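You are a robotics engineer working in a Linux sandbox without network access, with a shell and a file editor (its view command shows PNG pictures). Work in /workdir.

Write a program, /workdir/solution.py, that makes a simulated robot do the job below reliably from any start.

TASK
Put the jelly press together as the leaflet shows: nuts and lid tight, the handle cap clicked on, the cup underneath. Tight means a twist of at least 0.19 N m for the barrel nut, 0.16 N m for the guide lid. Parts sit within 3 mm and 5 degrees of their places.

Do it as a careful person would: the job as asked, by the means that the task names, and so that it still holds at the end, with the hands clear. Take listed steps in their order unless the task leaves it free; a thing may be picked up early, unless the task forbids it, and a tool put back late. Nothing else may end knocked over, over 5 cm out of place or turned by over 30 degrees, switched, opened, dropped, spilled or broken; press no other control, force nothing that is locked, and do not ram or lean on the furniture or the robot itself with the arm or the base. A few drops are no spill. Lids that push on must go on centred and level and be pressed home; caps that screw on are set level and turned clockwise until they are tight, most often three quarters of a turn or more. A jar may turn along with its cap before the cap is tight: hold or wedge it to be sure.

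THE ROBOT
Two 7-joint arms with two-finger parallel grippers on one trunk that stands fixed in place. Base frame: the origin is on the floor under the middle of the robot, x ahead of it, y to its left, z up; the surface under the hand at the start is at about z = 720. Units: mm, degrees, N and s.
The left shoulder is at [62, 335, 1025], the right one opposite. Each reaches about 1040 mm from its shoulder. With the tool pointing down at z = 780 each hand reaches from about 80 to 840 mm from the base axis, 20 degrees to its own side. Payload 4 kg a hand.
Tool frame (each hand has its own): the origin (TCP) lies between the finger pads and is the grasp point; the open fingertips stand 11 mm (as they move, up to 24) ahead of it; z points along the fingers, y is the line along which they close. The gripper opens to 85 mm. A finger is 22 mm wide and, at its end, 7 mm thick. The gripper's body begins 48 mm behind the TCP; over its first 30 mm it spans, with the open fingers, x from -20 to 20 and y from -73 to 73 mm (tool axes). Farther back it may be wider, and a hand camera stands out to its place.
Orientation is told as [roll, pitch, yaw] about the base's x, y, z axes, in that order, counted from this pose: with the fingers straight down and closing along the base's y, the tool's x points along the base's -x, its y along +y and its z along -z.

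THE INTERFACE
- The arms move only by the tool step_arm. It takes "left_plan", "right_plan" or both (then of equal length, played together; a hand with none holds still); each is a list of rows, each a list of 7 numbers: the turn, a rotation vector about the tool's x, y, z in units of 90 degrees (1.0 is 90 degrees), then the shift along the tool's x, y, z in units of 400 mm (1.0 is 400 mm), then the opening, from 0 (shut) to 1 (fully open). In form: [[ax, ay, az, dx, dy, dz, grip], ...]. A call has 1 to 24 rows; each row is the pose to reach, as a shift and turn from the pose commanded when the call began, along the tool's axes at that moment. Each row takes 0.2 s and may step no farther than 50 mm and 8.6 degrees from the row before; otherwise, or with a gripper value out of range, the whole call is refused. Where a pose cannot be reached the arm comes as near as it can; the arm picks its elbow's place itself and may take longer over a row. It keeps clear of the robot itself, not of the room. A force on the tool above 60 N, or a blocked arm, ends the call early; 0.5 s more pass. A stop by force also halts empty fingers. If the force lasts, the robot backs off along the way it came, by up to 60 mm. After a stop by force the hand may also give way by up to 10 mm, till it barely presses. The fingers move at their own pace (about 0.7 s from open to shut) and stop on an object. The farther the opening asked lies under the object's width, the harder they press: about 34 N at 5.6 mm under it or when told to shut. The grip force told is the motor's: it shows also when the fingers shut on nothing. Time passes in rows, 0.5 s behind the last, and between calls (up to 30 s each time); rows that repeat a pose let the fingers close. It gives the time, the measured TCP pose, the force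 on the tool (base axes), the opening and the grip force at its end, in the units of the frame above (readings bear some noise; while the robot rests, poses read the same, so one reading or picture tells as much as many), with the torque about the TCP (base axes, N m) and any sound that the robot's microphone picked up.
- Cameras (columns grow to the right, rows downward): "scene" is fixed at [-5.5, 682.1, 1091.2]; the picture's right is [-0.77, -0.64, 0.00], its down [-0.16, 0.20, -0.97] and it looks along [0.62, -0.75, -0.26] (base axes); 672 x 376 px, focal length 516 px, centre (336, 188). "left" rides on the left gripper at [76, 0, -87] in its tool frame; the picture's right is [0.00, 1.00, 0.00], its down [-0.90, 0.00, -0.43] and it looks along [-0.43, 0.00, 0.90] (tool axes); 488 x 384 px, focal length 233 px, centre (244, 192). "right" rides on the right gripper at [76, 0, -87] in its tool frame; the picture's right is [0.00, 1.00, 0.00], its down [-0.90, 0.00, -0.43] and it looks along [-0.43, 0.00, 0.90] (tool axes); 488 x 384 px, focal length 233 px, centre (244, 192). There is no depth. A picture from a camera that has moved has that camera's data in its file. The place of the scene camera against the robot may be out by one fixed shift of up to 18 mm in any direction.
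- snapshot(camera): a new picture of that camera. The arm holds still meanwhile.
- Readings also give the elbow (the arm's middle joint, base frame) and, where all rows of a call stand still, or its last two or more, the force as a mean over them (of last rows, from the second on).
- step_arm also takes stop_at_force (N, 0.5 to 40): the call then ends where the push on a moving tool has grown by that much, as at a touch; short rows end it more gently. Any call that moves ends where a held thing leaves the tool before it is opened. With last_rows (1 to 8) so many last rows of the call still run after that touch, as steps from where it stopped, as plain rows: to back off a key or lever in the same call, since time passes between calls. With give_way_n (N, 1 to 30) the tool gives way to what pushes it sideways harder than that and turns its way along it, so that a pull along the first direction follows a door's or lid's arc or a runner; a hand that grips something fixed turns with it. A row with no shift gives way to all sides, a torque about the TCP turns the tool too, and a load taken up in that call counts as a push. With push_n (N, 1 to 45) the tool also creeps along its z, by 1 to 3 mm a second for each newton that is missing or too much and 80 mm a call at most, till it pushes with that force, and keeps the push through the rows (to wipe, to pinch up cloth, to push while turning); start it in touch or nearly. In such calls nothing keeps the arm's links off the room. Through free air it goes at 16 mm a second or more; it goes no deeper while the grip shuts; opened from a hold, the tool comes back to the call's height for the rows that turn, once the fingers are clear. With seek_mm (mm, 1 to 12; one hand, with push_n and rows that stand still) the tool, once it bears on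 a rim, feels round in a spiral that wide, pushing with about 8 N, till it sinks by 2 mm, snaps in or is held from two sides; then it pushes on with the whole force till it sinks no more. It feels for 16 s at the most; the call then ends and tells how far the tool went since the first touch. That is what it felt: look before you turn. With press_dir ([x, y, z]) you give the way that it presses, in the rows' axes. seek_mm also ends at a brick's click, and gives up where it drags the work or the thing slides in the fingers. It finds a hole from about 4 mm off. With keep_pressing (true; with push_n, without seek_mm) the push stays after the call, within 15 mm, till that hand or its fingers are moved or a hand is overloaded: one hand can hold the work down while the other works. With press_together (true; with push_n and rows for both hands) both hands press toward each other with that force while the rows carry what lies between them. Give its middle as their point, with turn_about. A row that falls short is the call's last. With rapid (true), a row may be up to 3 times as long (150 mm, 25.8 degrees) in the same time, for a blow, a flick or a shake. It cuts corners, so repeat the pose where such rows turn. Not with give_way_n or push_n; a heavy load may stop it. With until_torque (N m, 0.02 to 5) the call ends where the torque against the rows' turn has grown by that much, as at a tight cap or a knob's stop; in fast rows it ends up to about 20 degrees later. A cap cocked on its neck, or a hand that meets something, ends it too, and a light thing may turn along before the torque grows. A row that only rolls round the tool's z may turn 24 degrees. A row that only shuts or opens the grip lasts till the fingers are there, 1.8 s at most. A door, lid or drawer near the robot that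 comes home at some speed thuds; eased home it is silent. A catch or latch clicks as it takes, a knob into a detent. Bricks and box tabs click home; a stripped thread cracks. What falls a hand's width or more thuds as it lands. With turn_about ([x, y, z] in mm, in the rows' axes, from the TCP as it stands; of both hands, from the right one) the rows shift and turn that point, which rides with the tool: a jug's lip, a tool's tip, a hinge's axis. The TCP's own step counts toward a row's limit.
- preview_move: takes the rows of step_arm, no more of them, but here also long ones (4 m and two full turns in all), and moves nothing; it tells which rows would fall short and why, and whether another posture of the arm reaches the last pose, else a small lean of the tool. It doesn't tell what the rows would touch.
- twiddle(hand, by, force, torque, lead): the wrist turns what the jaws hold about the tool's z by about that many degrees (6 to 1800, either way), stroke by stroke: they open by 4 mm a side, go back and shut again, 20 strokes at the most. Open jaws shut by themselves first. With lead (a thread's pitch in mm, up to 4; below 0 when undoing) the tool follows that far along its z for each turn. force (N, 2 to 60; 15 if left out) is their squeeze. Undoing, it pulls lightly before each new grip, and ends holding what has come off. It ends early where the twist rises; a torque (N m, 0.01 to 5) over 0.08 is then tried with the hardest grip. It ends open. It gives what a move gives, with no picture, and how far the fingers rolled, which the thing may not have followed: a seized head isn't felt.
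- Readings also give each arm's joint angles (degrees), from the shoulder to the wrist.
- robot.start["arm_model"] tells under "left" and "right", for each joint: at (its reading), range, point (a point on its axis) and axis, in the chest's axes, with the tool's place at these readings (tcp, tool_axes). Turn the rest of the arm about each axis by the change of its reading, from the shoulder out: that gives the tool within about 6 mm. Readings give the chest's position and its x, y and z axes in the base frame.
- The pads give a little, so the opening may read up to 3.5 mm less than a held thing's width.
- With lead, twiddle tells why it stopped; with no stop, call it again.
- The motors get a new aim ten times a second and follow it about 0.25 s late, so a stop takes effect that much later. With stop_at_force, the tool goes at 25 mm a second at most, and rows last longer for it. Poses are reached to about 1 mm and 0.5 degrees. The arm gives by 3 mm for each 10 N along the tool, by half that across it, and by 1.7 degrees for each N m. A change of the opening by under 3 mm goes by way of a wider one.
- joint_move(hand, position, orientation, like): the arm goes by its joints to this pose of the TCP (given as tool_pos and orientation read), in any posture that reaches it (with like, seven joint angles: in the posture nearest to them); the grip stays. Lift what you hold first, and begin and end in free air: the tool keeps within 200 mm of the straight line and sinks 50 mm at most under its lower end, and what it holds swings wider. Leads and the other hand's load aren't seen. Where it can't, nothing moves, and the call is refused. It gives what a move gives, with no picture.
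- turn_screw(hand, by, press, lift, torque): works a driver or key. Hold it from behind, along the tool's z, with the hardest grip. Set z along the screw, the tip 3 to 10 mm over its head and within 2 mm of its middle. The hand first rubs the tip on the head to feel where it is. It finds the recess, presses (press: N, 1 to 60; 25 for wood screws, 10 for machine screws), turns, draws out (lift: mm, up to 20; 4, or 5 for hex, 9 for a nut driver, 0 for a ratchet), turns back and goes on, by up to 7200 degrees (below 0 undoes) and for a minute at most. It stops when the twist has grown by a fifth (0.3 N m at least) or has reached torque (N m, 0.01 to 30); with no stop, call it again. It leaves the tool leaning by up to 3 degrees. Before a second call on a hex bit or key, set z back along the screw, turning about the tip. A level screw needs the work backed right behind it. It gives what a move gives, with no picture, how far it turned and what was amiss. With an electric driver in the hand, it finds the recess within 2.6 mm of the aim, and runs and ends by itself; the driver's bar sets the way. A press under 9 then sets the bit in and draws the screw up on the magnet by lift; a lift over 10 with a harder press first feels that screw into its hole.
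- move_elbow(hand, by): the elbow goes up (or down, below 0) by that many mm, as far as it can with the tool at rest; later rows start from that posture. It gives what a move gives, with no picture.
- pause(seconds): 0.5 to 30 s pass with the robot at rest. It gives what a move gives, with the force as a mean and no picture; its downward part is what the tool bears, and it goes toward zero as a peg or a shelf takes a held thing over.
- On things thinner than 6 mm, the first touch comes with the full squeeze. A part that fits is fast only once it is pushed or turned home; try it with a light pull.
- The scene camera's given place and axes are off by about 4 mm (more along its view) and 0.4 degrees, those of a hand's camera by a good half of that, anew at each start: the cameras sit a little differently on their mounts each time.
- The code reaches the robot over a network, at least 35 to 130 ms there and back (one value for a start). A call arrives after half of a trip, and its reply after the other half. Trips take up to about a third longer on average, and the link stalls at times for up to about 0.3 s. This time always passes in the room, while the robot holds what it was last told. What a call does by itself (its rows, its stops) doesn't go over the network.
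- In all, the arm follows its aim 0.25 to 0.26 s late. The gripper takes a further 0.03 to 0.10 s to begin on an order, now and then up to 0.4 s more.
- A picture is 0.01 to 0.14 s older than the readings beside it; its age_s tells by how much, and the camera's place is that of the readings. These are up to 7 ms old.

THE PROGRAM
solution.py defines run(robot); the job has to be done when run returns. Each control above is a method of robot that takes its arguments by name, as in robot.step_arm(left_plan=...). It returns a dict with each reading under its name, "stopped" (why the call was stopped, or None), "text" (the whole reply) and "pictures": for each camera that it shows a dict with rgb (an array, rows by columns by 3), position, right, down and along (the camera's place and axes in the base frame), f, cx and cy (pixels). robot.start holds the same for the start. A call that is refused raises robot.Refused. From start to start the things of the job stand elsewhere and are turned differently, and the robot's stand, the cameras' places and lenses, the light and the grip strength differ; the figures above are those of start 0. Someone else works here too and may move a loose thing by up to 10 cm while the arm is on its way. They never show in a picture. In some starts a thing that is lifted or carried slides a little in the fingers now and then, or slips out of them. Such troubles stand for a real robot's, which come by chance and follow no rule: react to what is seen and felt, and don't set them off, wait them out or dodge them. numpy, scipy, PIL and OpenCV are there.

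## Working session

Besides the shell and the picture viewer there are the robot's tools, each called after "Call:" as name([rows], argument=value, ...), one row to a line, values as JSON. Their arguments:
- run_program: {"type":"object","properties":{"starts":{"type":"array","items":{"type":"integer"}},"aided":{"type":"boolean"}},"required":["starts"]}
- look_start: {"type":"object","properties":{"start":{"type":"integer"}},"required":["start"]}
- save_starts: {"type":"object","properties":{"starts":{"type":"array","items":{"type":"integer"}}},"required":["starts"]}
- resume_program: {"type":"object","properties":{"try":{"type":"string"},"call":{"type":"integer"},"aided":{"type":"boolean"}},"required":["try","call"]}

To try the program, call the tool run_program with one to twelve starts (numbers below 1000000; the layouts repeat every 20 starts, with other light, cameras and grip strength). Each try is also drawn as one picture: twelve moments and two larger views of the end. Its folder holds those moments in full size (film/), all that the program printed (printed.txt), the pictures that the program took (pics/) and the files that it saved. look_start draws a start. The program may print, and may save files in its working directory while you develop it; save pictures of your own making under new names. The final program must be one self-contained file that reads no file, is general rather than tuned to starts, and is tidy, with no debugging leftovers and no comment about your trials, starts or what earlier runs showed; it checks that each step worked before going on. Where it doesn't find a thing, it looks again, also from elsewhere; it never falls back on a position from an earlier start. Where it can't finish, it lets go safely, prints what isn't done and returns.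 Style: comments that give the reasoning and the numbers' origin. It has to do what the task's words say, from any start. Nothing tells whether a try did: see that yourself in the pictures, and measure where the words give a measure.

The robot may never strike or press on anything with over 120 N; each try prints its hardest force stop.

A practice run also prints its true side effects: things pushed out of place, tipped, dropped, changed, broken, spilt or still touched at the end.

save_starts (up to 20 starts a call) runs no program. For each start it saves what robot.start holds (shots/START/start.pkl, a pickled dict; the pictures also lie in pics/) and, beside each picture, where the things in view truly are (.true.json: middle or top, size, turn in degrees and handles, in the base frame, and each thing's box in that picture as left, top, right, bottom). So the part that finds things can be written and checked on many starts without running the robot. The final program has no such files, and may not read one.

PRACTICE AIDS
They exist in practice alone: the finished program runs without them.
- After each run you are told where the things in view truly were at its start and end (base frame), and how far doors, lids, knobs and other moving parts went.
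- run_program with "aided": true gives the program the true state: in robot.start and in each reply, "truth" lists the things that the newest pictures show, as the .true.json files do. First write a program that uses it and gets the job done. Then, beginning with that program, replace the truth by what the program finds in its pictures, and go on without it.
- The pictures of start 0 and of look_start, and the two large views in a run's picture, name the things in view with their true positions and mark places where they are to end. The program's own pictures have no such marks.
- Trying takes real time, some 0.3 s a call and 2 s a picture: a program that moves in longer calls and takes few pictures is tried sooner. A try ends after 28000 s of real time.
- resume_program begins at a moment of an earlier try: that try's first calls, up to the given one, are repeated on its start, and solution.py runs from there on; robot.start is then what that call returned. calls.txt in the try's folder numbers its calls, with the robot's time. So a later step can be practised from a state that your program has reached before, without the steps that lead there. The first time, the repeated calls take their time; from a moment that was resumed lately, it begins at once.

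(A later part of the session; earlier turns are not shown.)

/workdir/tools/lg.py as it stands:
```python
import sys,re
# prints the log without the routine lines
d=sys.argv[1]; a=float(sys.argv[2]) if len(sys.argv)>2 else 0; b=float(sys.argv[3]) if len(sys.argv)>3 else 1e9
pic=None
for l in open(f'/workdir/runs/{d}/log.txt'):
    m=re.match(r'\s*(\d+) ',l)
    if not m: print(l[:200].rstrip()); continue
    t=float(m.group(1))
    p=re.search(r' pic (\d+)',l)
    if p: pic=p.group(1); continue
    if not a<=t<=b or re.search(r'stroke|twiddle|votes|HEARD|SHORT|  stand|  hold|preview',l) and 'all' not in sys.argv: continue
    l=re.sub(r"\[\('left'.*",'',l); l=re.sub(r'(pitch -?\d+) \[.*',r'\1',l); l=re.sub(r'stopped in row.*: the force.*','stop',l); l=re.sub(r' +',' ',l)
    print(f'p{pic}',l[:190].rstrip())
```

```bash
cd /workdir; cat src/h_job.py
```

```text
# ---------------------------------------------------------------- planning how to move a part

SET_DOWN = 10.0     # a way onto the table ends this high, since a part may have sunk in the fingers


@dataclass
class Offer:
    """Holds on a part, and the ways that it may be brought in them."""
    holds: list
    ways: list
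    onto_table: bool = True     # rather than to its place on the press


class Plan:
    def __init__(self, arm, part, hold, way, onto_table, cost):
        self.arm, self.part, self.hold, self.onto_table, self.cost = arm, part, hold, onto_table, cost
        self.in_hand = hold.tool.inv()      # the part's pose in the tool frame
        self.way = way                      # its poses from above its place to where it is lowered
        self.trail = []                     # those that it has passed, by which the hand can get out again

    def tool(self, pose):
        """The tool's pose that puts the part at this one."""
        return pose @ self.in_hand.inv()

    @property
    def held(self):
        return Thing(self.part.kind, self.arm.pose @ self.in_hand)

    @property
    def in_fingers(self):
        return self.arm.opening < 1 and abs(self.arm.width - self.hold.width) < 2.7

    def body(self):
        return np.vstack([hand_points(self.hold.width), self.in_hand.out(self.part.shape.points)])


class Planner(Scene):
    def __init__(self, robot):
        super().__init__(robot)
        self.failed = []        # arms and grasps that went wrong: others are preferred, and none is tried a third time
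        self.wary = False       # whether the hand must keep off all that is only likely to stand round the work

    def options(self, part, offers, most=math.inf):
        """The plans among the offers that the arms reach and that leave the hand room; most limits a hold's ways."""
        others = self.things(part)
        everything, *maps = (Heights(room, others) for room in (self.likely_room, self.room, self.likely_room))
        for heights in maps:        # the holds themselves keep the fingers off what the part rests on
            heights.grid[heights.grid < part.lowest] = 0
        top = part.pose.out(part.shape.points[::4])
        top = top[top[:, 2] > part.middle[2]]
        for offer in [offer for offer in offers if offer.holds and offer.ways]:
            grasps = [part.pose @ hold.tool for hold in offer.holds]
            hand = hand_points(offer.holds[0].opening)
            sure, likely = (heights.clearance(grasps, hand) for heights in maps)
            for hold, grasp, room, likely_room in zip(offer.holds, grasps, sure, likely):
                arms = [arm for arm in self.arms if (likely_room if self.wary else room) >= 2 and arm.reaches(grasp)]
                if not arms or grasp.out(hand)[:, 2].min() < TABLE_Z + 1:
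                    continue
                ways = offer.ways
                if offer.onto_table:
                    lifts = everything.lift_needed([way[0].raised(-SET_DOWN) @ hold.tool for way in ways], hand, 8)
                    ways = [way for way, lift in zip(ways, lifts) if lift <= 0]
                # Room round the hand counts most, then sight of the part, an easy posture and a short way.
                hidden = self.stand.hides(top, grasp.out(CAMERA_AT)).mean()
                cost = hold.cost + 40 / room + (14 - likely_room) / 7 + 3 * (likely_room == 0) + 5 * hidden
                for arm in arms:
                    tried = sum(other is arm and norm(pose.p - grasp.p) < 30 and pose.angle_to(grasp) < 40
                                for other, pose in self.failed)
                    for way in ways[::1 + int(len(ways) / most)] if tried < 2 else []:
                        tools = [grasp] + [pose @ hold.tool for pose in way]
                        if all(map(arm.reaches, tools)):
                            effort = arm.effort(tools) + norm(way[-1].p - way[0].p) / 40
                            yield Plan(arm, part, hold, way, offer.onto_table, cost + 3 * tried + effort)

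    def carrying_way(self, plan, start, heights=None):
        """Low, so that a part that slips doesn't fall far, but over any part whose place isn't known."""
        heights = heights or Heights(self.likely_room, self.things(plan.part))
        unknown = self.missing()
        if plan.part not in self.loose:
            unknown.remove(plan.part.kind)
        floor = 20 + max([0] + [SHAPES[kind].high[2] for kind in unknown])
        return plan.arm.route(start, plan.tool(plan.way[0]), plan.body(), heights, floor, low=True)

    def plan(self, part, offers):
        """The best option whose whole way is in reach, or None. The robot is asked twice at most for a hold and arm."""
        heights, asked = Heights(self.likely_room, self.things(part)), []
        for plan in sorted(self.options(part, offers), key=lambda plan: plan.cost)[:1500]:
            arm, grasp, opening = plan.arm, plan.tool(part.pose), plan.hold.opening
            if asked.count((arm, plan.hold)) == 2:
                continue
            legs = [[grasp] + self.carrying_way(plan, grasp, heights), [plan.tool(pose) for pose in plan.way]]
            if all(map(arm.reaches, legs[0])):
                asked.append((arm, plan.hold))
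                if arm.reaches(self.way_to(arm, grasp, opening)[-1]):
                    self.use(arm)
                    if arm.previews(self.way_to(arm, grasp, opening), *legs):
                        return plan
            if len(asked) == 40:
                break
        return None

    def spare_ways(self, part, R):
        """Ways onto the roomiest spots between where the things stood at first, which are surely on the table."""
        heights = Heights(self.likely_room, self.things(part))
        inside = np.zeros(heights.grid.shape, np.uint8)
        fill_hull(inside, heights.cells(self.first_spots), 1)
        room = cv2.distanceTransform(np.uint8(heights.grid == 0), cv2.DIST_L2, 5) * inside
        places = []
        for _ in range(10):
            row, column = np.unravel_index(np.argmax(room), room.shape)
            cv2.circle(room, (int(column), int(row)), 20, 0, -1)
            spot = Heights.CORNER + Heights.CELL * np.array([column, row])
            places += [resting(part.kind, about('z', yaw) @ R, *spot) for yaw in range(0, 360, 30)]
        gaps = heights.clearance(places, part.shape.points)
        return [[pose.raised(SET_DOWN)] for pose, gap in zip(places, gaps) if gap > 10]

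    def table_offers(self, part, turned):
        return [Offer(holds, self.spare_ways(part, R)) for holds, R in table_holds(part, turned)]

    def plan_room(self, part, offers, itself=True):
        """A plan to move a part that no hand can take on from where it is, or else the neighbour in its way."""
        def least_cost():
            return min((plan.cost for plan in self.options(part, offers[:2], 6)), default=math.inf)

        def cost_with(moved, pose):
            stood, moved.pose = moved.pose, pose
            cost, moved.pose = least_cost(), stood
            return cost

        # A move only helps if it opens an option that is better than those which the robot has just turned down.
        to_beat, points = least_cost() - 1, part.pose.out(part.shape.points)
        for moved in sorted(self.loose, key=lambda other: (other is not part, other.gap(points).min()))[not itself:4]:
            if moved is not part and cost_with(moved, moved.pose.raised(-TABLE_Z)) >= to_beat:
                continue
            lists, (R, *_) = zip(*table_holds(moved, turned=False))
            ways = [(cost_with(moved, way[0].raised(-SET_DOWN)), way) for way in self.spare_ways(moved, R)]
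            ways = [way for cost, way in sorted(ways, key=lambda pair: pair[0]) if cost < to_beat]
            for count in (6, 20, len(ways)):
                plan = self.plan(moved, [Offer(holds, ways[:count]) for holds in lists])
                if plan:
                    note('aside', moved.kind, plan.arm.side, plan.way[0].p.round(), round(plan.way[0].yaw))  #D
                    return plan
        return None

    def plans(self, part, step):
        """The moves that would get the part nearer to its place, the most welcome first; None where there is none."""
        # To turn a part up, the hand leans far and its back comes low over the table. Where that is crowded,
        # the part goes to a roomier spot first, and before that the neighbour that hinders this.
        self.wary = part.fallen
        offers = self.table_offers(part, turned=True) if part.fallen else \
            [Offer(upright_holds(part.kind), step.ways(self.stand.pose), onto_table=False)]
        yield self.plan(part, offers)
        yield self.plan_room(part, offers)
        yield self.plan_room(part, self.table_offers(part, turned=False), itself=False)
        if self.wary:
            self.wary = False
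            note('not wary')  #D
            yield self.plan_room(part, offers)
            yield self.plan(part, offers)


# ---------------------------------------------------------------- handling a part

class Handler(Planner):
    def __init__(self, robot):
        super().__init__(robot)
        self.under_way = None       # the plan that is being carried out

    def pick(self, plan):
        """Looks from above and again with the fingers round the part, then shuts them."""
        arm, part = plan.arm, plan.part
        note(part.kind, arm.side, 'at', part.pose.p.round(), 'yaw', round(plan.tool(part.pose).yaw), 'to', round(plan.tool(plan.way[0]).yaw), 'pitch', round(math.degrees(math.asin(plan.tool(part.pose).R[2, 0]))), arm.reading('joint angles'))  #D
        self.under_way = plan
        self.travel(arm, plan.tool(part.pose), plan.hold.opening)
        self.still_there(part, self.look(arm), 8)
        grasp = plan.tool(part.pose)
        check(arm.come_down(grasp, 10), f'reaching for the {part.kind}')
        arm.settle(grasp)
        view = self.look(arm)
        self.still_there(part, view, 4)
        plan.in_hand.p[::2] = arm.pose.into(part.pose.p)[::2]       # sideways, the pads centre it
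        arm.grip(0)
        note('  grip', arm.width, arm.reading('grasp_force'), plan.in_hand.p.round(1))  #D
        self.check_loose([view], but=part)
        self.loose.remove(part)
        if not plan.in_fingers:
            raise Trouble(f'the fingers read {arm.width:.0f} mm on the {part.kind}')

    def carry(self, plan):
        check(plan.arm.follow(self.carrying_way(plan, plan.arm.aim)), f'carrying the {plan.part.kind}')
        if not plan.in_fingers:
            raise Trouble(f'the {plan.part.kind} has left the fingers')

    def check_hold(self, plan):
        """Between flat pads a part can sink and tilt by its weight, and a round one can roll; a picture tells."""
        arm, kind = plan.arm, plan.part.kind
        view, held = self.look(arm), plan.held
        across = arm.pose.R[:, 1]
        axes = np.array([np.cross(across, held.pose.R[:, 2]), across, held.pose.R[:, 2]]).T
        reaches, turn = (8, 6, 4, 3, 2, 1.5), 3 if kind == 'barrel' else 0
        if turn:
            fit(held, [view], freedom=(0, 0, 0, 0, 0, turn), axes=axes, reaches=reaches)
        slid = Thing(kind, held.pose)
        fit(slid, [view], freedom=(0, 0, 6, 0, 4, turn), axes=axes, reaches=reaches)
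        note('  hold', round(match(held, [view]), 2), round(match(slid, [view]), 2), 'shift', ((slid.pose.p - held.pose.p) @ axes).round(1), 'turn', (Rot.from_matrix(slid.pose.R @ held.pose.R.T).as_rotvec(degrees=True) @ axes).round(1), 'true', off_truth(held), 'slid', off_truth(slid))  #D
        # The fit itself is good to about 1.5 mm, and a part does not rise in the fingers.
        if match(slid, [view]) > match(held, [view]) + 0.08 and slid.middle[2] < held.middle[2] - 1:
            held = slid
        plan.in_hand = arm.pose.inv() @ held.pose
        return view

    def approach(self, plan):
        arm, doing = plan.arm, f'bringing the {plan.part.kind} to its place'
        check(arm.move(plan.tool(plan.way[0]).at_height(arm.aim.p[2])), doing)
        for pose in plan.way:
            check(arm.move(plan.tool(pose), 4, stop_at_force=4), doing)
            arm.settle(plan.tool(pose))
            plan.trail.append(pose)

    def lower(self, plan, depth):
        """Lowers the part at 10 mm a second until it touches; tells how far above the depth it then is."""
        plan.arm.move(plan.tool(plan.way[-1].at_height(depth - 2)), 2, stop_at_force=4)
        short = plan.held.pose.p[2] - depth
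        note('  lowered', plan.part.kind, 'short', round(short, 1), 'xy', (plan.held.pose.p - plan.way[-1].p)[:2].round(1), plan.arm.reading('wrist_force'))  #D
        if not plan.in_fingers:
            raise Trouble(f'the {plan.part.kind} has left the fingers')
        return short

    def release(self, plan):
        """Opens, rises off the part and goes back out the way it came."""
        arm = plan.arm
        arm.grip(plan.hold.opening)
        self.under_way = None
        check(arm.move(arm.aim.raised(24), 8), 'letting go')
        if len(plan.way) > 1 and plan.trail:
            check(arm.move(plan.tool(plan.trail[0]).at_height(arm.aim.p[2]), 20), 'letting go')

    def set_down(self, plan):
        """Sets the held part on the table at the end of its way."""
        self.carry(plan)
        self.approach(plan)
        place = plan.way[-1].raised(-SET_DOWN)
        self.lower(plan, place.p[2])
        plan.part.pose = place
        self.loose.append(plan.part)
        self.release(plan)

    def let_go(self):
        """After a trouble: a part that is still held goes back to where it was taken from."""
        plan, self.under_way = self.under_way, None
        if plan is None:
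            if self.busy and self.busy.opening < 1:
                self.busy.grip(min(FULL_OPEN, self.busy.width + 10))
            return
        self.failed.append((plan.arm, plan.tool(plan.part.pose)))
        self.doubt = blend(plan.held.pose, plan.part.pose, 0.4).p       # a loss is noticed some way after it
        if plan.arm.opening < 1 and plan.arm.width > 3 and not plan.in_fingers:
            # Still held, but by another of its widths, so it has slid by up to a pad's length.
            plan.in_hand = plan.arm.pose.inv() @ plan.held.pose.raised(-38)
            plan.hold = Hold(plan.in_hand.inv(), plan.arm.width)
        if plan.in_fingers:
            try:
                for pose in reversed(plan.trail):
                    check(plan.arm.move(plan.tool(pose), 8), f'drawing the {plan.part.kind} back')
                plan.way, plan.trail = [plan.part.pose.raised(SET_DOWN)], []
                self.set_down(plan)
                return self.lose(plan.part)     # to be found anew, in case it was taken the wrong way up
            except Trouble as trouble:
                print(trouble)
        if plan.in_fingers:
            plan.arm.move(plan.arm.aim.at_height(TABLE_Z), 4, stop_at_force=3)
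        if plan.arm.opening < 1:
            self.release(plan)


# ---------------------------------------------------------------- the job

class Job(Handler):
    def __init__(self, robot):
        super().__init__(robot)
        self.done = 0           # how many of the steps are finished
        self.turns = 0.0        # how far the part of the present step has been screwed down

    def seated(self, step, views, but=None):
        """The step's part if the views show it in its place, else None. Only the cup has play, along its rails."""
        others, cup = self.things(but), step.kind == 'cup'
        tries = itertools.product({step.seat, step.rests or step.seat}, (0, -3, -6, -9) if cup else (0,),
                                  range(0, 180, 15) if step.kind == 'bar' else (0,))
        guesses = [Thing(step.kind, step.place(self.stand.pose, z) @ upright(0, y, 0, yaw)) for z, y, yaw in tries]
        for guess in guesses:
            fit(guess, views, others, (0.3, 3 if cup else 0.3, 0.3, 0, 0, 10), self.stand.pose.R, reaches=(4, 2.5, 1.5))
        seen = max(guesses, key=lambda guess: match(guess, views, others))
        note('  seated', step.kind, round(match(seen, views, others), 2), 'like', round(self.palette.likeness(seen, views, others), 2), self.stand.pose.into(seen.pose.p).round(1), round(wrap(seen.pose.yaw - self.stand.pose.yaw), 1), off_truth(seen))  #D
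        # The empty barrel's edges can pass for the basket's, so that has to show its colour too.
        coloured = step.kind != 'basket' or self.palette.likeness(seen, views, others) > 0.3
        return seen if coloured and match(seen, views, others) > 0.3 else None

    def take_stock(self):
        """Looks round where a part went missing, then round the stand, then farther out, where it may have rolled."""
        if self.surveyed:
            self.settle_doubt()
        if not self.surveyed or self.missing():
            self.doubt = None
            self.sort_out(self.survey(), self.stand.pose.p, 380)
        spots = self.search_spots()
        for _ in range(7):
            if self.missing():
                self.doubt = next(spots, None) if self.doubt is None else self.doubt
                self.settle_doubt()
        self.doubt = None

    def settle_doubt(self):
        spot, self.doubt = self.doubt, None
        if spot is not None:
            self.sort_out(self.look_round(self.arm_for(spot), spot, 3), spot, 200)

    def search_spots(self):
        """Spots on the bare table, 170 mm apart, from the stand outward."""
        grid = self.stand.pose.p + np.array(list(itertools.product(range(-240, 241, 20), range(-440, 441, 20), [0])))
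        taken = [self.stand.pose.p]
        for spot in sorted(grid[self.likely_room.off_bare_table(grid) == 0], key=lambda spot: norm(spot - taken[0])):
            if all(norm(spot - other) > 170 for other in taken):
                taken.append(spot)
                yield spot

    def sort_out(self, views, centre, half):
        """Finds the missing parts; the one for the present step may have dropped right into its place."""
        step = STEPS[self.done]
        self.check_loose(views)
        if len(self.built) == self.done and step.kind in self.missing():
            self.built += filter(None, [self.seated(step, views)])
        known = len(self.loose)
        self.find_again(views, centre, half)
        for part in self.loose[known:]:
            if part in self.loose:
                self.look_close(part)

    def insert(self, plan, step):
        arm, kind = plan.arm, step.kind
        view, stood = self.check_hold(plan), self.stand.pose
        if kind != 'cup':       # which is held too far out for the stand to be in sight
            self.check_stand([view], [plan.held])
            plan.way = [self.stand.pose @ stood.inv() @ pose for pose in plan.way]
        self.approach(plan)
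        depth = TABLE_Z + (step.rests or step.seat)
        if kind == 'basket':
            tips = plan.in_hand.into(hand_points(plan.hold.width))[:, 2].min()
            depth = max(depth, TABLE_Z + step.entry + 3 - tips)
        # A part that is caught stands 7.5 mm too high or more. One that is only wedged goes in when the hand
        # pushes and gives way sideways; one that is on a rim has to feel for its hole.
        self.lower(plan, depth)
        for how in ({'give_way_n': 1}, {'seek_mm': 4}, {'give_way_n': 1}, None):
            short = plan.held.pose.p[2] - depth
            if short < 5:
                break
            if how is None:
                raise Trouble(f'the {kind} stays {short:.0f} mm above its seat')
            arm.press(7, **how)
            note('  pushed', round(plan.held.pose.p[2] - depth, 1))  #D
        if kind == 'cup':
            self.slide_home(plan)
            self.lower(plan, depth)

    def slide_home(self, plan):
        """Slides the cup back between the rails, just off the base, until it touches the stop. The arm gives
        about 2 mm by then, so a touch before that is the base's friction and calls for more lift."""
        arm, back = plan.arm, self.stand.pose.R[:, 1]
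        for lift in (2.5, 1.5):
            arm.move(arm.pose.raised(lift))
            arm.move(arm.aim.shifted((5 - self.stand.pose.into(plan.held.pose.p)[1]) * back), 0.6, stop_at_force=2.5)
            note('  home', self.stand.pose.into(plan.held.pose.p).round(1), arm.reading('wrist_force'))  #D
            if self.stand.pose.into(plan.held.pose.p)[1] > 0.5:
                break
        plan.way[-1] = plan.held.pose.shifted(-1.0 * back)

    def put(self, step):
        """Brings the step's part from the table to its place and looks that it is there."""
        for _ in range(7):
            parts = [part for part in self.loose if part.kind == step.kind]
            if not parts:
                raise Trouble(f'the {step.kind} cannot be found')
            part = min(parts, key=lambda part: norm(part.pose.p - step.place(self.stand.pose).p))
            plan = next(filter(None, self.plans(part, step)), None)
            if not plan or not plan.onto_table:
                break
            fallen = plan.part.fallen
            self.pick(plan)
            self.set_down(plan)
            if fallen:
                self.look_close(plan.part, plan.part.pose if plan.part.fallen else None)
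        if not plan or plan.onto_table:
            raise Trouble(f'no arm can bring the {part.kind} to its place')
        self.pick(plan)
        self.carry(plan)
        self.link.heard, self.turns = '', 0.0
        self.insert(plan, step)
        self.built.append(Thing(step.kind, step.place(self.stand.pose, step.rests)))
        self.release(plan)
        self.travel(plan.arm, plan.arm.aim.raised(30), plan.hold.opening)
        if not self.seated(step, [self.look(plan.arm)], but=self.built[-1]):
            self.doubt = self.built.pop().pose.p
            raise Trouble(f'the {step.kind} does not show in its place')

    def come_over(self, spot, opening):
        """Brings an empty hand above a spot on the press; gives the arm, and its upright pose at a height there."""
        arm = self.arm_for(spot)
        self.use(arm)

        def over(height):
            return tool_pose((*spot[:2], TABLE_Z + height), arm.aim.yaw)

        self.travel(arm, over(0).at_height(spot[2]), opening)
        return arm, over

    def screw(self, step):
        """Runs the part down its thread in strokes of the wrist and tightens it to 0.3 N m. Weak fingers slip on
        a nut before that, so less is then asked, but never under 0.22, which is still above the task's figures."""
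        grip, needed = GRIPS[step.kind], (step.rests - step.seat) / step.thread
        opening, twist = grip.width + 10, 0.3
        # The nut's knurl stays between the pads all the way down; over the lid the palm keeps 2 mm off the rod.
        lowest = step.seat + 29.5 if step.kind == 'nut' else 160.6
        arm, over = self.come_over(step.place(self.stand.pose).p, opening)
        for _ in range(round(2 * needed) + 4):
            if arm.roll > -60:
                check(arm.spin(-min(300, arm.roll + 160), 0), 'turning back')
            stroke = min(300, 175 - arm.roll)
            start = over(lowest + step.thread * stroke / 360)
            check(arm.come_down(start, 4), f'taking the {step.kind} again')
            arm.settle(start)
            arm.grip(0)
            if abs(arm.width - grip.width) > 3:
                raise Trouble(f'the fingers read {arm.width:.0f} mm on the {step.kind}')
            yaw = arm.pose.yaw
            roll = arm.roll  #D
            stopped = arm.spin(stroke, step.thread, until_torque=0.08)
            self.turns += (stroke - (stroke - yaw + arm.pose.yaw + 20) % 360 + 20) / 360
            note('  stroke', round(stroke), round(roll), round(arm.roll), round(self.turns, 2), arm.width, arm.reading('wrist_force'), (stopped or '')[:70], self.link.last.get(arm.side + " joints allow a turn about the tool's z of"))  #D
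            tight = stopped and 'torque asked' in arm.twiddle(60, step.thread, torque=twist)
            if self.turns >= needed - 0.4:
                twist = max(0.22, twist - 0.04 * bool(stopped))
            elif tight:
                # Tight too soon, so it sits askew on its thread: it is undone and let settle.
                arm.twiddle(-360 * (self.turns + 0.4), -step.thread)
                tight, self.turns = False, 0.0
            arm.grip(opening)
            if tight:
                return
        raise Trouble(f'the {step.kind} is not tight on its seat after {self.turns:.1f} turns')

    def click(self, step):
        """Presses the cap with the shut fingertips, a little harder each time, until it is heard to take."""
        arm, over = self.come_over(step.place(self.stand.pose).p, 0)
        touch = step.rests + SHAPES['cap'].high[2] + tips_ahead(0)
        check(arm.move(over(touch + 4), 4, stop_at_force=4), 'coming down on the cap')
        arm.settle(over(touch + 4))
        arm.move(over(touch - 2), 1, stop_at_force=3)
        note('  touch', round(arm.pose.p[2] - TABLE_Z - touch, 1))  #D
        for force in (15, 22, 30):
            arm.press(force)
            if 'snap' in self.link.heard or 'click' in self.link.heard:
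                return check(arm.move(arm.aim.raised(20), 8), 'letting go')
        raise Trouble('the cap did not click')

    def adjust(self, seen, place):
        """Takes the bar beside the cap, or the cup by its handle, and moves it the last bit to its place."""
        grip = GRIPS[seen.kind]
        holds = itertools.product(((28, 0), (-28, 0)), grip.yaws, [0]) if seen.kind == 'bar' else \
            [(grip.spots[0], 90, -22)]
        grasps = [seen.pose @ grip.tool(*hold) for hold in holds]
        options = [(arm, grasp) for arm in self.arms for grasp in grasps if arm.reaches(grasp)]
        if not options:
            raise Trouble(f'no arm can set the {seen.kind} straight')
        arm, grasp = min(options, key=lambda option: option[0].effort(option[1:]))
        self.use(arm)
        self.travel(arm, grasp, grip.width + 13)
        check(arm.move(grasp, 4, stop_at_force=4), f'reaching for the {seen.kind}')
        arm.settle(grasp)
        arm.grip(0)
        held, rows = seen.pose.inv() @ arm.aim, 4 + round(seen.pose.angle_to(place) / 3)
        arm.play([blend(seen.pose, place, (row + 1) / rows) @ held for row in range(rows)], stop_at_force=6)
        arm.grip(grip.width + 13)
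        check(arm.move(arm.aim.raised(24), 8), 'letting go')

    def inspect(self):
        """Looks at the finished press from all sides; the barrel and what is in it hardly show any more. The bar can
        turn on its rod and the cup slide between its rails, so these are held to two thirds of the task's limits."""
        if not self.surveyed:
            self.survey()
        views = self.look_round(self.arm_for(self.stand.pose.p), self.stand.pose.p)
        self.check_stand(views)
        for step, thing in zip(STEPS, self.built):
            if step.kind not in ('barrel', 'basket', 'plunger'):
                seen = self.seated(step, views, but=thing)
                if not seen:
                    raise Trouble(f'the {step.kind} does not show in its place')
                off = thing.pose.inv() @ seen.pose
                skew = wrap(2 * off.yaw) / 2
                if step.kind in ('bar', 'cup') and (abs(skew) > 3.3 or off.p[1] < -2):
                    self.adjust(seen, Pose(thing.pose.p, about('z', -skew) @ seen.pose.R).at_height(seen.pose.p[2]))
                    return False
        return True

    def go_on(self):
        """Does what is next; tells whether the job is finished."""
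        if self.done == len(STEPS):
            return self.inspect()
        step = STEPS[self.done]
        if not self.surveyed or self.doubt is not None or self.missing():
            self.take_stock()
        if len(self.built) == self.done:
            self.put(step)
        if step.thread:
            self.screw(step)
        if step.kind == 'cap':
            self.click(step)
        self.built[-1].pose = step.place(self.stand.pose)
        self.done += 1
        return False

    def work(self):
        """Each step has six tries; after a trouble the hand lets go safely and the robot looks again."""
        tries = 0
        while tries < 6:
            done = self.done
            try:
                self.let_go()
                if self.go_on():
                    return True
            except Trouble as trouble:
                print(trouble)
                note('TROUBLE', trouble, [(a.side, a.pose.p, a.width) for a in self.arms])  #D
            tries = tries + 1 if self.done == done else 0
            self.surveyed &= tries != 3
        return False


def run(robot):
    job = Job(robot)
    finished = job.work()
    for clear in (job.let_go, lambda: job.park(job.arms[0]), lambda: job.park(job.arms[1])):
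        try:
            clear()
        except Trouble as trouble:
            print(trouble)
    left = [step.kind for step in STEPS[job.done:]] + ['the last check']
    print('The press is put together.' if finished else 'Not done: ' + ', '.join(left))
```

```bash
cd /workdir; cat /tmp/h.py; export OMP_NUM_THREADS=1; python3 /tmp/h.py 2>&1 | tail -40; python3 tools/lg.py 029_start123 | grep -n -i -E "cap|TROUBLE|hold" | head -60
```

```text
import glob,re,collections,numpy as np
D=collections.defaultdict(list)
for f in sorted(glob.glob('/workdir/runs/02[345679]_start*/log.txt')):
    L=open(f).read().splitlines(); kind=None; pic=None
    for i,l in enumerate(L):
        m=re.match(r'\s*\d+ (\w+) (left|right) at',l)
        if m: kind=m.group(1)
        m=re.search(r' pic (\d+)',l)
        if m: pic=int(m.group(1))
        m=re.match(r'\s*\d+\s+hold (\S+) (\S+) shift (\[.*?\]) turn (\[.*?\])',l)
        if m:
            nxt=[re.sub(r' +',' ',x)[:45] for x in L[i+1:i+9] if re.search('lowered|TROUBLE|seated|pushed',x)][:3]
            D[kind].append((float(m.group(1)),float(m.group(2)),f.split('/')[-2],pic,m.group(3),m.group(4),nxt))
for k,v in D.items():
    a=np.array([x[0] for x in v]); print(k,len(v),np.percentile(a,[5,10,25,50,90]).round(2))
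    for x in sorted(v)[:5]: print('    ',*x)
     0.11 0.43 025_start30 36 [0.3 0.  2. ] [-0. -2.  0.] [' 399 lowered nut short 0.1 xy [ 0.2 -0.8] [ 0', ' 403 seated nut 0.55 like 0.97 [-65.1 -0. 107']
     0.2 0.37 025_start28 147 [ 0.2 -0.   1.8] [ 0.  -1.3 -0. ] [' 1798 lowered nut short 9.3 xy [0.2 0.4] [ 0.', ' 1801 pushed 0.0', ' 1806 seated nut 0.39 like 0.99 [ 64.9 0.1 10']
     0.22 0.36 029_start119 72 [0.2 0.  1.4] [-0.  -1.5 -0. ] [' 970 lowered nut short 0.1 xy [-0.1 -0.1] [ 1', ' 974 seated nut 0.44 like 0.95 [ 64.9 0. 107.']
     0.24 0.32 029_start118 22 [ 0.2  0.  -0.8] [-0.  -1.3  0. ] [' 343 lowered nut short 0.1 xy [1.1 0.5] [0.5 ', ' 347 seated nut 0.4 like 0.97 [ 64.9 0.1 107.']
basket 37 [0.42 0.51 0.6  0.64 0.71]
     0.19 0.53 025_start30 62 [-0.6 -0.  -4.7] [-0.   1.1  0. ] [' 852 lowered basket short -1.7 xy [ 0.1 -0. ]', ' 855 seated basket 0.63 like 0.82 [-0.4 -0.1 ']
     0.24 0.57 025_start28 175 [-0.3  0.  -4. ] [0.  0.4 0. ] [' 2173 lowered basket short -1.6 xy [-0. -0.4]', ' 2176 seated basket 0.61 like 0.8 [-0.1 -0.1 ']
     0.46 0.52 029_start122 26 [0.2 0.  2.4] [-0.  -0.3  0. ] [' 507 lowered basket short -0.9 xy [ 0.3 -0.2]', ' 511 seated basket 0.67 like 0.82 [-0. 0. 74.']
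     0.49 0.6 025_start9 42 [ 0.  -0.   1.3] [-0.  -0.1 -0. ] [' 631 lowered basket short -2.2 xy [ 0.6 -0.2]', ' 635 seated basket 0.66 like 0.73 [ 0.1 0.1 7']
     0.53 0.49 026_start104 26 [-0.5 -0.   1.5] [-0.   0.8 -0. ] [' 542 lowered basket short -1.2 xy [-0.2 -0. ]', ' 546 seated basket 0.66 like 0.82 [ 0.1 -0.2 ']
plunger 36 [0.49 0.51 0.54 0.59 0.67]
     0.45 0.47 026_start110 30 [-0.4 -0.   0.9] [-0.   0.3 -0. ] [' 702 lowered plunger short 0.7 xy [ 0.6 -0.1]', ' 707 seated plunger 0.48 like 0.21 [ 0. 0.2 7']
     0.49 0.5 029_start121 30 [-0.1 -0.   0.6] [-0.   0.1  0. ] [' 544 lowered plunger short 0.3 xy [-0.1 0.2] ', ' 548 seated plunger 0.52 like 0.12 [-0. 0. 77']
     0.49 0.52 026_start109 39 [0.3 0.  0.7] [ 0.  -0.3  0. ] [' 632 lowered plunger short 0.8 xy [-0.1 0.8] ', ' 637 seated plunger 0.54 like 0.27 [-0. -0.2 ']
     0.51 0.58 029_start120 30 [ 0.6 -0.   0.9] [ 0.  -0.5 -0. ] [' 546 lowered plunger short 0.6 xy [ 0.4 -0.1]', ' 550 seated plunger 0.57 like 0.3 [ 0.5 -0. 7']
     0.51 0.59 026_start101 30 [-0.3  0.   2.1] [0.  0.3 0. ] [' 534 lowered plunger short 0.8 xy [ 0.5 -0.8]', ' 539 seated plunger 0.56 like 0.12 [ 0.5 0.3 ']
lid 36 [0.5  0.52 0.56 0.6  0.66]
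     0.47 0.63 029_start117 43 [0.1 0.  1.7] [-0.  -0.3  0. ] [' 715 lowered lid short -0.9 xy [-0.1 -0.4] [-', ' 719 seated lid 0.7 like 0.93 [ 0.5 0. 127.9]']
     0.48 0.6 029_start119 84 [ 0.3  0.  -1. ] [-0.  -1.1  0. ] [' 1213 lowered lid short 0.6 xy [-1.1 -0.4] [-', ' 1217 seated lid 0.66 like 0.88 [ 0.6 -0.7 12']
     0.51 0.54 026_start106 43 [ 0.2 -0.   0.5] [-0.  -0.7 -0. ] [' 698 lowered lid short 1.1 xy [1.2 0.1] [-0.9', ' 701 seated lid 0.66 like 0.93 [ -0.7 0.5 127']
     0.51 0.58 026_start104 34 [ 0.3 -0.   1.2] [-0.  -1.2 -0. ] [' 613 lowered lid short 0.2 xy [-0.4 0.1] [-0.', ' 617 seated lid 0.67 like 0.92 [ 0.1 -0.2 128']
     0.53 0.53 026_start109 43 [0.  0.  0.4] [-0. -0.  0.] [' 669 lowered lid short 0.8 xy [0.1 0.7] [2.1 ', ' 673 seated lid 0.64 like 0.91 [ -0.1 0.4 127']
bar 31 [0.21 0.33 0.52 0.57 0.63]
     0.17 0.55 025_start28 211 [-0.9  0.  -4.2] [-0.   7.1  0. ] [' 2610 lowered bar short 0.0 xy [-0.5 -0.4] [ ', ' 2614 seated bar 0.71 like 0.89 [ -0.2 -0.6 1']
     0.2 0.6 029_start123 68 [ 0.1  0.  -7.5] [ 0.  -0.8 -0. ] [' 932 lowered bar short -1.4 xy [-0.4 -0. ] [0', ' 936 seated bar 0.72 like 0.97 [ 0.2 0.3 183.']
     0.22 0.61 026_start106 47 [ 0.   0.  -8.7] [-0.  -0.4  0. ] [' 786 lowered bar short -0.1 xy [-0.2 0.9] [1.', ' 789 seated bar 0.66 like 0.92 [ -0.2 -0.3 18']
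     0.33 0.64 029_start113 38 [ 0.   0.  -2.7] [ 0.  -0.4  0. ] [' 676 lowered bar short -0.4 xy [-0.4 -0.3] [0', ' 680 seated bar 0.74 like 1.0 [ 0.2 -0.6 183.']
     0.4 0.61 026_start102 38 [ 0.1 -0.  -2. ] [ 0.  -0.7  0. ] [' 644 lowered bar short 22.0 xy [-0.1 -0.1] [0', ' 646 pushed 21.7', ' 652 pushed -2.4']
cap 35 [0.22 0.3  0.36 0.4  0.46]
     -0.04 0.0 029_start123 72 [-0.  -0.  -2.2] [ 0.   0.1 -0. ] [' 962 lowered cap short -1.7 xy [-0.2 -0. ] [ ', ' 966 seated cap 0.04 like 0.0 [ 0. 0. 197.5] ', ' 966 TROUBLE the cap does not show in its pla']
     0.16 0.47 026_start100 72 [0.2 0.  2.9] [-0.  -1.3  0. ] [' 932 lowered cap short 9.0 xy [ 0.8 -1.1] [0.', ' 934 pushed 8.6', ' 951 pushed 8.7']
     0.25 0.45 026_start100 57 [ 0.2  0.  -1.3] [-0.  -1.7 -0. ] [' 786 lowered cap short 9.9 xy [ 0.4 -0.4] [-0', ' 788 pushed 9.5', ' 805 pushed 9.4']
     0.29 0.44 025_start18 138 [-0.2  0.   2.4] [ 0.   1.6 -0. ] [' 1799 lowered cap short -0.6 xy [ 0.3 -0.9] [', ' 1803 seated cap 0.56 like 0.95 [ 0.1 -0.1 19']
     0.32 0.31 026_start109 51 [ 0.2 -0.  -2.3] [-0.  -1.1  0. ] [' 785 lowered cap short -0.4 xy [-0.6 0.2] [-0', ' 789 seated cap 0.53 like 0.97 [ -0.1 -0.2 19']
cup 29 [0.34 0.39 0.41 0.45 0.54]
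     0.23 0.63 029_start117 55 [-0.5  0.  -2.5] [ 0.   1.2 -0. ] [' 889 lowered cup short 0.7 xy [0.5 0.6] [ 0.8', ' 895 lowered cup short 0.7 xy [ 0.9 -0.3] [ 0', ' 901 seated cup 0.54 like 0.96 [-0.1 1.9 14.2']
     0.32 0.53 025_start37 175 [ 0.4 -0.   1.6] [-0. -1.  0.] [' 2140 lowered cup short 0.5 xy [0.9 1.9] [-0.', ' 2147 lowered cup short 0.4 xy [0.8 0.3] [-0.', ' 2153 seated cup 0.56 like 1.0 [ 0. 1.5 14.1]']
     0.37 0.44 026_start108 46 [-0.7  0.  -0.6] [ 0.   1.8 -0. ] [' 839 lowered cup short -0.9 xy [ 0.7 -0.2] [ ', ' 844 lowered cup short -0.7 xy [0.5 0.4] [ 0.', ' 851 seated cup 0.57 like 1.0 [-0.1 0.5 14.1]']
     0.39 0.41 029_start114 46 [0.4 0.  0.6] [-0. -1.  0.] [' 742 lowered cup short -0.0 xy [ 1. -0.1] [-0', ' 748 lowered cup short 0.2 xy [0.9 0.4] [1. 1', ' 754 seated cup 0.55 like 1.0 [ 0.1 1.6 14.1]']
     0.39 0.54 029_start122 46 [0.5 0.  0.1] [ 0.  -1.3 -0. ] [' 783 lowered cup short 0.7 xy [ 0.7 -0. ] [-0', ' 788 lowered cup short 0.6 xy [1.2 0.1] [ 0.4', ' 794 seated cup 0.57 like 0.94 [ 0.3 1.2 14.1']
3:p11  87 found cap 0.89 [362. -54. 720.] axis [0. 0. 1.] next []
27:p21  330 TROUBLE the nut is no longer where it was
41:p34  567 TROUBLE carrying the basket: stopped in row 9 (left hand): the held thing left the tool; the commanded pose is now the measured one
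82:p69  936 cap right at [362. -54. 720.] yaw -30 to -36 pitch 0
83:p70  942 sees cap 0.64 [-0.3 0.1 0. ]
84:p71  950 sees cap 0.54 [-0.5 0.2 0. ]
86:p72  962 lowered cap short -1.7 xy [-0.2 -0. ] [ 0.4 0.6 -0.2]
87:p73  966 seated cap 0.04 like 0.0 [ 0. 0. 197.5] 0.0
88:p73  966 TROUBLE the cap does not show in its place
89:p76  978 seated cap 0.06 like 0.02 [ -0. -0. 197.5] 0.0
90:p76  978 found cap 0.53 [512. 60. 827.] axis [ 0.98 -0.2 0. ] next [(0.51, [-1.0, 0.2, 0.0])]
91:p80  1003 found cap 0.41 [526. 56. 826.] axis [-0.96 0.26 0.08] next [(0.36, [-0.0, 0.1, 1.0])]
92:p80  1003 cap right at [526. 56. 826.] yaw 165 to -15 pitch 43
96:p82  1033 TROUBLE bringing the cap to its place: stopped in row 3 (right hand): the held thing left the tool; the commanded pose is now the measured one
97:p85  1064 seated cap 0.06 like 0.03 [ -0. -0.1 199. ] 0.0
98:p85  1064 found cap 0.85 [489. 208. 720.] axis [0. 0. 1.] next [(0.64, [0.2, 1.0, 0.0])]
99:p89  1087 found cap 0.9 [489. 209. 720.] axis [0. 0. 1.] next [(0.44, [-0.0, -0.0, -1.0])]
100:p89  1087 cap left at [489. 209. 720.] yaw -150 to -156 pitch 0
101:p90  1092 sees cap 0.64 [0. 0.4 0. ]
102:p91  1099 sees cap 0.6 [ 0.4 -0.1 0. ]
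104:p92  1109 lowered cap short -1.4 xy [ 0.2 -0.1] [-0.2 -0.3 1.5]
105:p93  1113 seated cap 0.57 like 0.97 [ 0. -0.1 198.9] -0.0
112:p95  1138 TROUBLE carrying the cup: stopped in row 4 (left hand): the held thing left the tool; the commanded pose is now the measured one
128:p110  1302 seated cap 0.69 like 1.0 [ -0.1 -0.2 197.3] -0.0
```

```bash
cd /workdir; cat src/a_base.py src/b_arm.py
```

```text
"""Puts the jelly press together in the leaflet's order: barrel, nuts, basket, plunger, lid, bar, cap, cup.

The hands' cameras find the stand and the parts by fitting the edges of simple solids to several pictures. For each
part a planner picks the arm, the hold and the way. The part is lowered by touch and then looked at in its place; nuts
and lid are screwed down to a set twist, and the cap is pressed until it is heard to click. A part that has been moved
or has slipped is searched for, and stood up again if it has fallen over.

Units are mm, degrees, N and N m; poses are in the base frame unless it says otherwise.
"""
import itertools
import math
from dataclasses import dataclass

import cv2
import numpy as np
from scipy.ndimage import gaussian_filter
from scipy.spatial.transform import Rotation as Rot

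UP = np.array([0.0, 0.0, 1.0])
TOOL_DOWN = np.diag([-1.0, 1.0, -1.0])      # the tool's axes at orientation [0, 0, 0]
CAMERA_AT = np.array([76.0, 0.0, -87.0])    # the hand camera, in the tool frame
TABLE_Z = 720.0                             # as the task gives it; refined on the stand
WRIST_BACK = 309.5                          # wrist centre behind the TCP (arm model)
UPPER_ARM, FOREARM = 421.0, 314.5
REACH = (270.0, 728.0)                      # shoulder to wrist: 245 folded, 735 stretched
FULL_OPEN = 85.0


class Trouble(Exception):
    """A step did not work; the message says what was seen or felt."""


def wrap(angle):
    return (angle + 180.0) % 360.0 - 180.0


def about(axis, degrees):
    return Rot.from_euler(axis, degrees, degrees=True).as_matrix()


def norm(v):
    return float(np.linalg.norm(v))


def unit(v):
    return v / norm(v)


class Pose:
    """A rigid frame: p is its origin and the columns of R are its axes."""

    def __init__(self, p=(0, 0, 0), R=np.eye(3)):
        self.p, self.R = np.array(p, float), np.array(R, float)

    def __matmul__(self, other):
        return Pose(self.out(other.p), self.R @ other.R)

    def inv(self):
        return Pose(-self.p @ self.R, self.R.T)

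    def out(self, points):
        return np.asarray(points) @ self.R.T + self.p

    def into(self, points):
        return (np.asarray(points) - self.p) @ self.R

    def shifted(self, d):
        return Pose(self.p + d, self.R)

    def raised(self, dz):
        return self.shifted(dz * UP)

    def at_height(self, z):
        return self.raised(z - self.p[2])

    def angle_to(self, other):
        return math.degrees(Rot.from_matrix(self.R.T @ other.R).magnitude())

    @property
    def yaw(self):
        return math.degrees(math.atan2(-self.R[0, 1], self.R[1, 1]))


def upright(x, y, z, yaw=0.0):
    return Pose((x, y, z), about('z', yaw))


def tool_pose(p, yaw, pitch=0.0):
    """The tool pointing down; a pitch above 0 leans the wrist away from the camera's side."""
    return Pose(p, about('z', yaw) @ about('y', pitch) @ TOOL_DOWN)


def blend(a, b, t):
    turn = Rot.from_matrix(a.R.T @ b.R).as_rotvec()
    return Pose(a.p + t * (b.p - a.p), a.R @ Rot.from_rotvec(t * turn).as_matrix())


# ---------------------------------------------------------------- the arms

class Link:
    """The robot's calls, and the readings that came back last."""

    def __init__(self, robot):
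        self.robot, self.last, self.heard = robot, robot.start, ''

    def call(self, name, **arguments):
        try:
            reply = getattr(self.robot, name)(**arguments)
        except self.robot.Refused as refusal:
            raise Trouble(f'{name} was refused: {refusal}') from None
        if 'left_tool_pos' in reply:
            self.last = reply
        self.heard += ' ' + str(reply.get('heard') or '')
        if reply.get('heard'): note('  HEARD', reply['heard'])  #D
        return reply


class Arm:
    def __init__(self, link, side):
        self.link, self.side = link, side
        self.sign = 1 if side == 'left' else -1
        start = link.robot.start
        chest = Pose(start['chest position'], np.array(start['chest axes']).T)
        self.shoulder = chest.out(start['arm_model'][side]['point'][1])
        self.opening = min(FULL_OPEN, self.width)
        self.aim = self.pose            # where the controller is believed to aim: rows count from it
        self.camera_at = self.pose.into(start['pictures'][side]['position'])
        self.mount = np.zeros(6)        # the camera's error on its mount (mm, degrees)

    def reading(self, name):
        return np.array(self.link.last[f'{self.side}_{name}'], float)

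    @property
    def pose(self):
        turn = Rot.from_euler('xyz', self.reading('orientation'), degrees=True).as_matrix()
        return Pose(self.reading('tool_pos'), turn @ TOOL_DOWN)

    @property
    def width(self):
        return float(self.reading('gripper_width'))

    def wrist(self, pose):
        return pose.p - WRIST_BACK * pose.R[:, 2] - self.shoulder

    def stretch(self, pose):
        return norm(self.wrist(pose))

    def bearing(self, pose):
        x, y, _ = self.wrist(pose)
        return math.degrees(math.atan2(y, x))

    def roll_at(self, pose):
        """How far the last joint is turned clockwise with the elbow up; it ends where the yaw is the arm's bearing."""
        return wrap(self.bearing(pose) + 180.0 - pose.yaw)

    @property
    def roll(self):
        return self.sign * self.reading('joint angles')[6]

    @property
    def twisted(self):
        """Whether the shoulder or the wrist has flipped over, so that a joint there works near its end."""
        joints = self.reading('joint angles')
        return min(joints[1], joints[5]) < 0 or max(abs(joints[0]), abs(joints[4])) > 120

    def reaches(self, pose):
        """The wrist also has to keep off the other arm's shoulder."""
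        return REACH[0] < self.stretch(pose) < REACH[1] and norm(self.wrist(pose) + [0, 2 * self.shoulder[1], 0]) > 190

    def strain(self, pose):
        """Grows toward the end of the reach and of the roll, and where the wrist would have to bend backward."""
        x, y, z = self.wrist(pose)
        stretch, level = math.hypot(x, y, z), math.hypot(x, y)
        at_wrist = math.acos((stretch ** 2 + FOREARM ** 2 - UPPER_ARM ** 2) / (2 * stretch * FOREARM))
        forearm = math.asin(z / stretch) - at_wrist
        bend = math.sin(forearm) * (x * pose.R[0, 2] + y * pose.R[1, 2]) / level - math.cos(forearm) * pose.R[2, 2]
        return max(0, stretch - 660) / 30 + max(0, abs(self.roll_at(pose)) - 135) / 20 + max(0, 0.3 - bend) * 8

    def effort(self, poses):
        """The cost of going through the poses: the worst strain, the rolling, and the way to the first two."""
        rolls = [self.roll] + [self.roll_at(pose) for pose in poses]
        way = np.diff([pose.p for pose in (self.aim, *poses[:2])], axis=0)
        return max(map(self.strain, poses)) + np.abs(np.diff(rolls)).sum() / 300 + sum(map(norm, way)) / 600

    def within_reach(self, pose, reach=REACH[1] - 8):
        """The pose, drawn level toward the shoulder as far as is needed."""
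        wrist = self.wrist(pose)
        room = math.sqrt(max(reach ** 2 - wrist[2] ** 2, 1))
        return pose.shifted(min(0, room / norm(wrist[:2]) - 1) * wrist * [1, 1, 0])

    def rows(self, poses, opening):
        rows, turn = [], np.zeros(3)
        for pose in poses:
            step = self.aim.inv() @ pose
            short = Rot.from_matrix(step.R).as_rotvec(degrees=True)
            turn = min(short, short * (1 - 360 / max(norm(short), 1e-6)), key=lambda way_round: norm(way_round - turn))
            rows.append([float(v) for v in (*turn / 90.0, *step.p / 400.0, opening / FULL_OPEN)])
        return rows

    def follow_up(self, target, reply):
        """After a call the aim is its last row, unless a stop or a short row reset it to the tool."""
        here = self.pose
        lost = reply['stopped'] or norm(here.p - target.p) > 3.0 or here.angle_to(target) > 1.5
        self.aim = here if lost else blend(target, here, 0.3)

    def play(self, poses, opening=None, **options):
        """Goes through the poses, a row each; returns why it stopped early, or None."""
        self.opening = self.opening if opening is None else opening
        poses, again = list(poses), False
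        while poses:
            chunk, at = [], self.aim
            while poses and len(chunk) < 24:
                rows = math.ceil(max(norm(poses[0].p - at.p) / 48, at.angle_to(poses[0]) / 8.4))     # a row's limits
                at = poses.pop(0) if rows <= 1 else blend(at, poses[0], 1 / rows)
                chunk.append(at)
            reply = self.link.call('step_arm', **{self.side + '_plan': self.rows(chunk, self.opening)}, **options)
            self.follow_up(at, reply)
            if reply['stopped']:
                return reply['stopped']
            if norm(self.pose.p - at.p) > 7 or self.pose.angle_to(at) > 4:
                note('SHORT', self.pose.p, at.p.round(), round(self.pose.angle_to(at)), self.reading('joint angles'), [l for l in reply['text'].splitlines() if 'reach' in l])  #D
                if again:
                    return 'the arm fell short'
                poses, again = [at] + poses, True       # the aim may only have been off, as after a push
        return None

    def path(self, start, goal, step=40.0, turn=None):
        """A straight line in even rows. The yaw changes by turn degrees, the lean the shortest way."""
        turn = wrap(goal.yaw - start.yaw) if turn is None else turn
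        level = Pose(goal.p, about('z', -turn) @ goal.R)
        count = math.ceil(max(1, norm(goal.p - start.p) / step, math.hypot(turn, start.angle_to(level)) / 7.5))
        poses = []
        for t in np.arange(1, count + 1) / count:
            pose = blend(start, level, t)
            poses.append(Pose(pose.p, about('z', t * turn) @ pose.R))
        return poses

    def route(self, start, goal, body, heights, floor, low=False):
        """A way from above start to above goal on which the body passes everything by 18 mm and keeps floor
        mm off the table. It rises and sinks once; with low it keeps as near the table as that allows."""
        roll = self.roll_at(start)
        if start is self.aim:
            roll = self.roll + wrap(roll - self.roll)
        turn = wrap(self.bearing(goal) - self.bearing(start)) + roll - self.roll_at(goal)
        line = [start] + self.path(start, goal, 20.0, turn)
        if low:
            line[1:-1] = [pose.at_height(TABLE_Z) for pose in line[1:-1]]
        rows_apart = np.abs(np.subtract.outer(np.arange(len(line)), np.arange(len(line))))
        for early in (0, 1):        # in the end it rises a row early, as the arm cuts corners
            under = np.array([pose.out(body)[:, 2].min() for pose in line])
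            lift = np.maximum(heights.lift_needed(line, body, 18), TABLE_Z + floor - under)
            z = np.array([pose.p[2] for pose in line]) + np.maximum(lift, 0)
            z = np.minimum(np.maximum.accumulate(z), np.maximum.accumulate(z[::-1])[::-1])
            z = (z - 25.0 * np.maximum(rows_apart - early, 0)).max(1)
            line = [pose.at_height(height) for pose, height in zip(line, z)]
            line[1:-1] = map(self.within_reach, line[1:-1])
        return line

    def previews(self, *legs):
        """Whether the robot itself finds the legs in reach, one after the other."""
        count = 24 // len(legs)
        poses = [leg[i] for leg in legs for i in np.unique(np.linspace(0, len(leg) - 1, count).round().astype(int))]
        try:
            reply = self.link.call('preview_move', **{self.side + '_plan': self.rows(poses, self.opening)})
        except Trouble:
            note('preview refused')  #D
            return False
        if 'fall short' in reply['text']: note('preview', re.sub(r'(, \d+)+ ', ' ', reply['text'])[:130])  #D
        return 'fall short' not in reply['text']

    def move(self, goal, step=40.0, opening=None, **options):
        return self.play(self.path(self.aim, goal, step), opening, **options)

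    def come_down(self, goal, step):
        """Goes level to above the goal, then down to it unless it touches something."""
        return self.move(goal.at_height(self.aim.p[2])) or self.move(goal, step, stop_at_force=5)

    def follow(self, route, opening=None):
        """Rises to a route's start, straight up as far as the arm stretches, and goes along it."""
        rise = [self.within_reach(pose, REACH[1] + 5) for pose in self.path(self.aim, route[0], 22)]
        return self.play(rise) or self.play(route[1:], opening)

    def untwist(self, goal):
        """Goes to a pose high in free air by the joints, into the posture with the elbow up and ahead."""
        like = [-self.sign * self.bearing(goal), 15, 0, 85, 0, 80, self.sign * self.roll_at(goal)]
        self.link.call('joint_move', hand=self.side, position=goal.p.tolist(), like=like,
                       orientation=Rot.from_matrix(goal.R @ TOOL_DOWN).as_euler('xyz', degrees=True).tolist())
        self.aim = self.pose
        note('untwisted', self.side, self.pose.p, self.reading('joint angles'))  #D

    def settle(self, goal):
        """Works off what is left of the pose error, at half gain since the joints stick a little."""
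        for _ in range(4):
            here = self.pose
            if norm((goal.p - here.p)[:2]) < 0.4 and here.angle_to(goal) < 0.5:
                return
            half = blend(here, goal, 0.5)
            self.move(Pose(self.aim.p + half.p - here.p, half.R @ here.R.T @ self.aim.R))

    def grip(self, opening):
        self.play([self.aim], opening)

    def spin(self, degrees, pitch, **options):
        """Rolls the tool clockwise along a thread; rows that only roll may turn 24 degrees."""
        count = math.ceil(abs(degrees) / 23.5)
        poses = [self.aim @ upright(0, 0, pitch * turn / 360, turn) for turn in np.linspace(0, degrees, count + 1)[1:]]
        rows = [[0, 0, turn / 90, 0, 0, pitch * turn / 360 / 400, self.opening / FULL_OPEN]
                for turn in np.linspace(0, degrees, count + 1)[1:].tolist()]
        reply = self.link.call('step_arm', **{self.side + '_plan': rows}, **options)
        self.follow_up(poses[-1], reply)
        return reply['stopped']

    def twiddle(self, degrees, pitch, **options):
        reply = self.link.call('twiddle', hand=self.side, by=float(degrees), lead=pitch, **options)
        self.aim, self.opening = self.pose, self.width
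        note('  twiddle', reply['stopped'], reply.get('fingers rolled'), reply.get('heard'))  #D
        return reply['stopped'] or ''

    def press(self, force, **options):
        """Creeps straight down until it pushes with the force."""
        reply = self.link.call('step_arm', **{self.side + '_plan': self.rows([self.aim] * 10, self.opening)},
                               push_n=force, press_dir=(-UP @ self.aim.R).tolist(), **options)
        self.aim = self.pose
        note('press', force, options, self.reading('wrist_force'), reply['stopped'], {k: v for k, v in reply.items() if not k.startswith(('left', 'right', 'chest', 'text', 'pictures', 'truth'))})  #D
        return reply['stopped']
```

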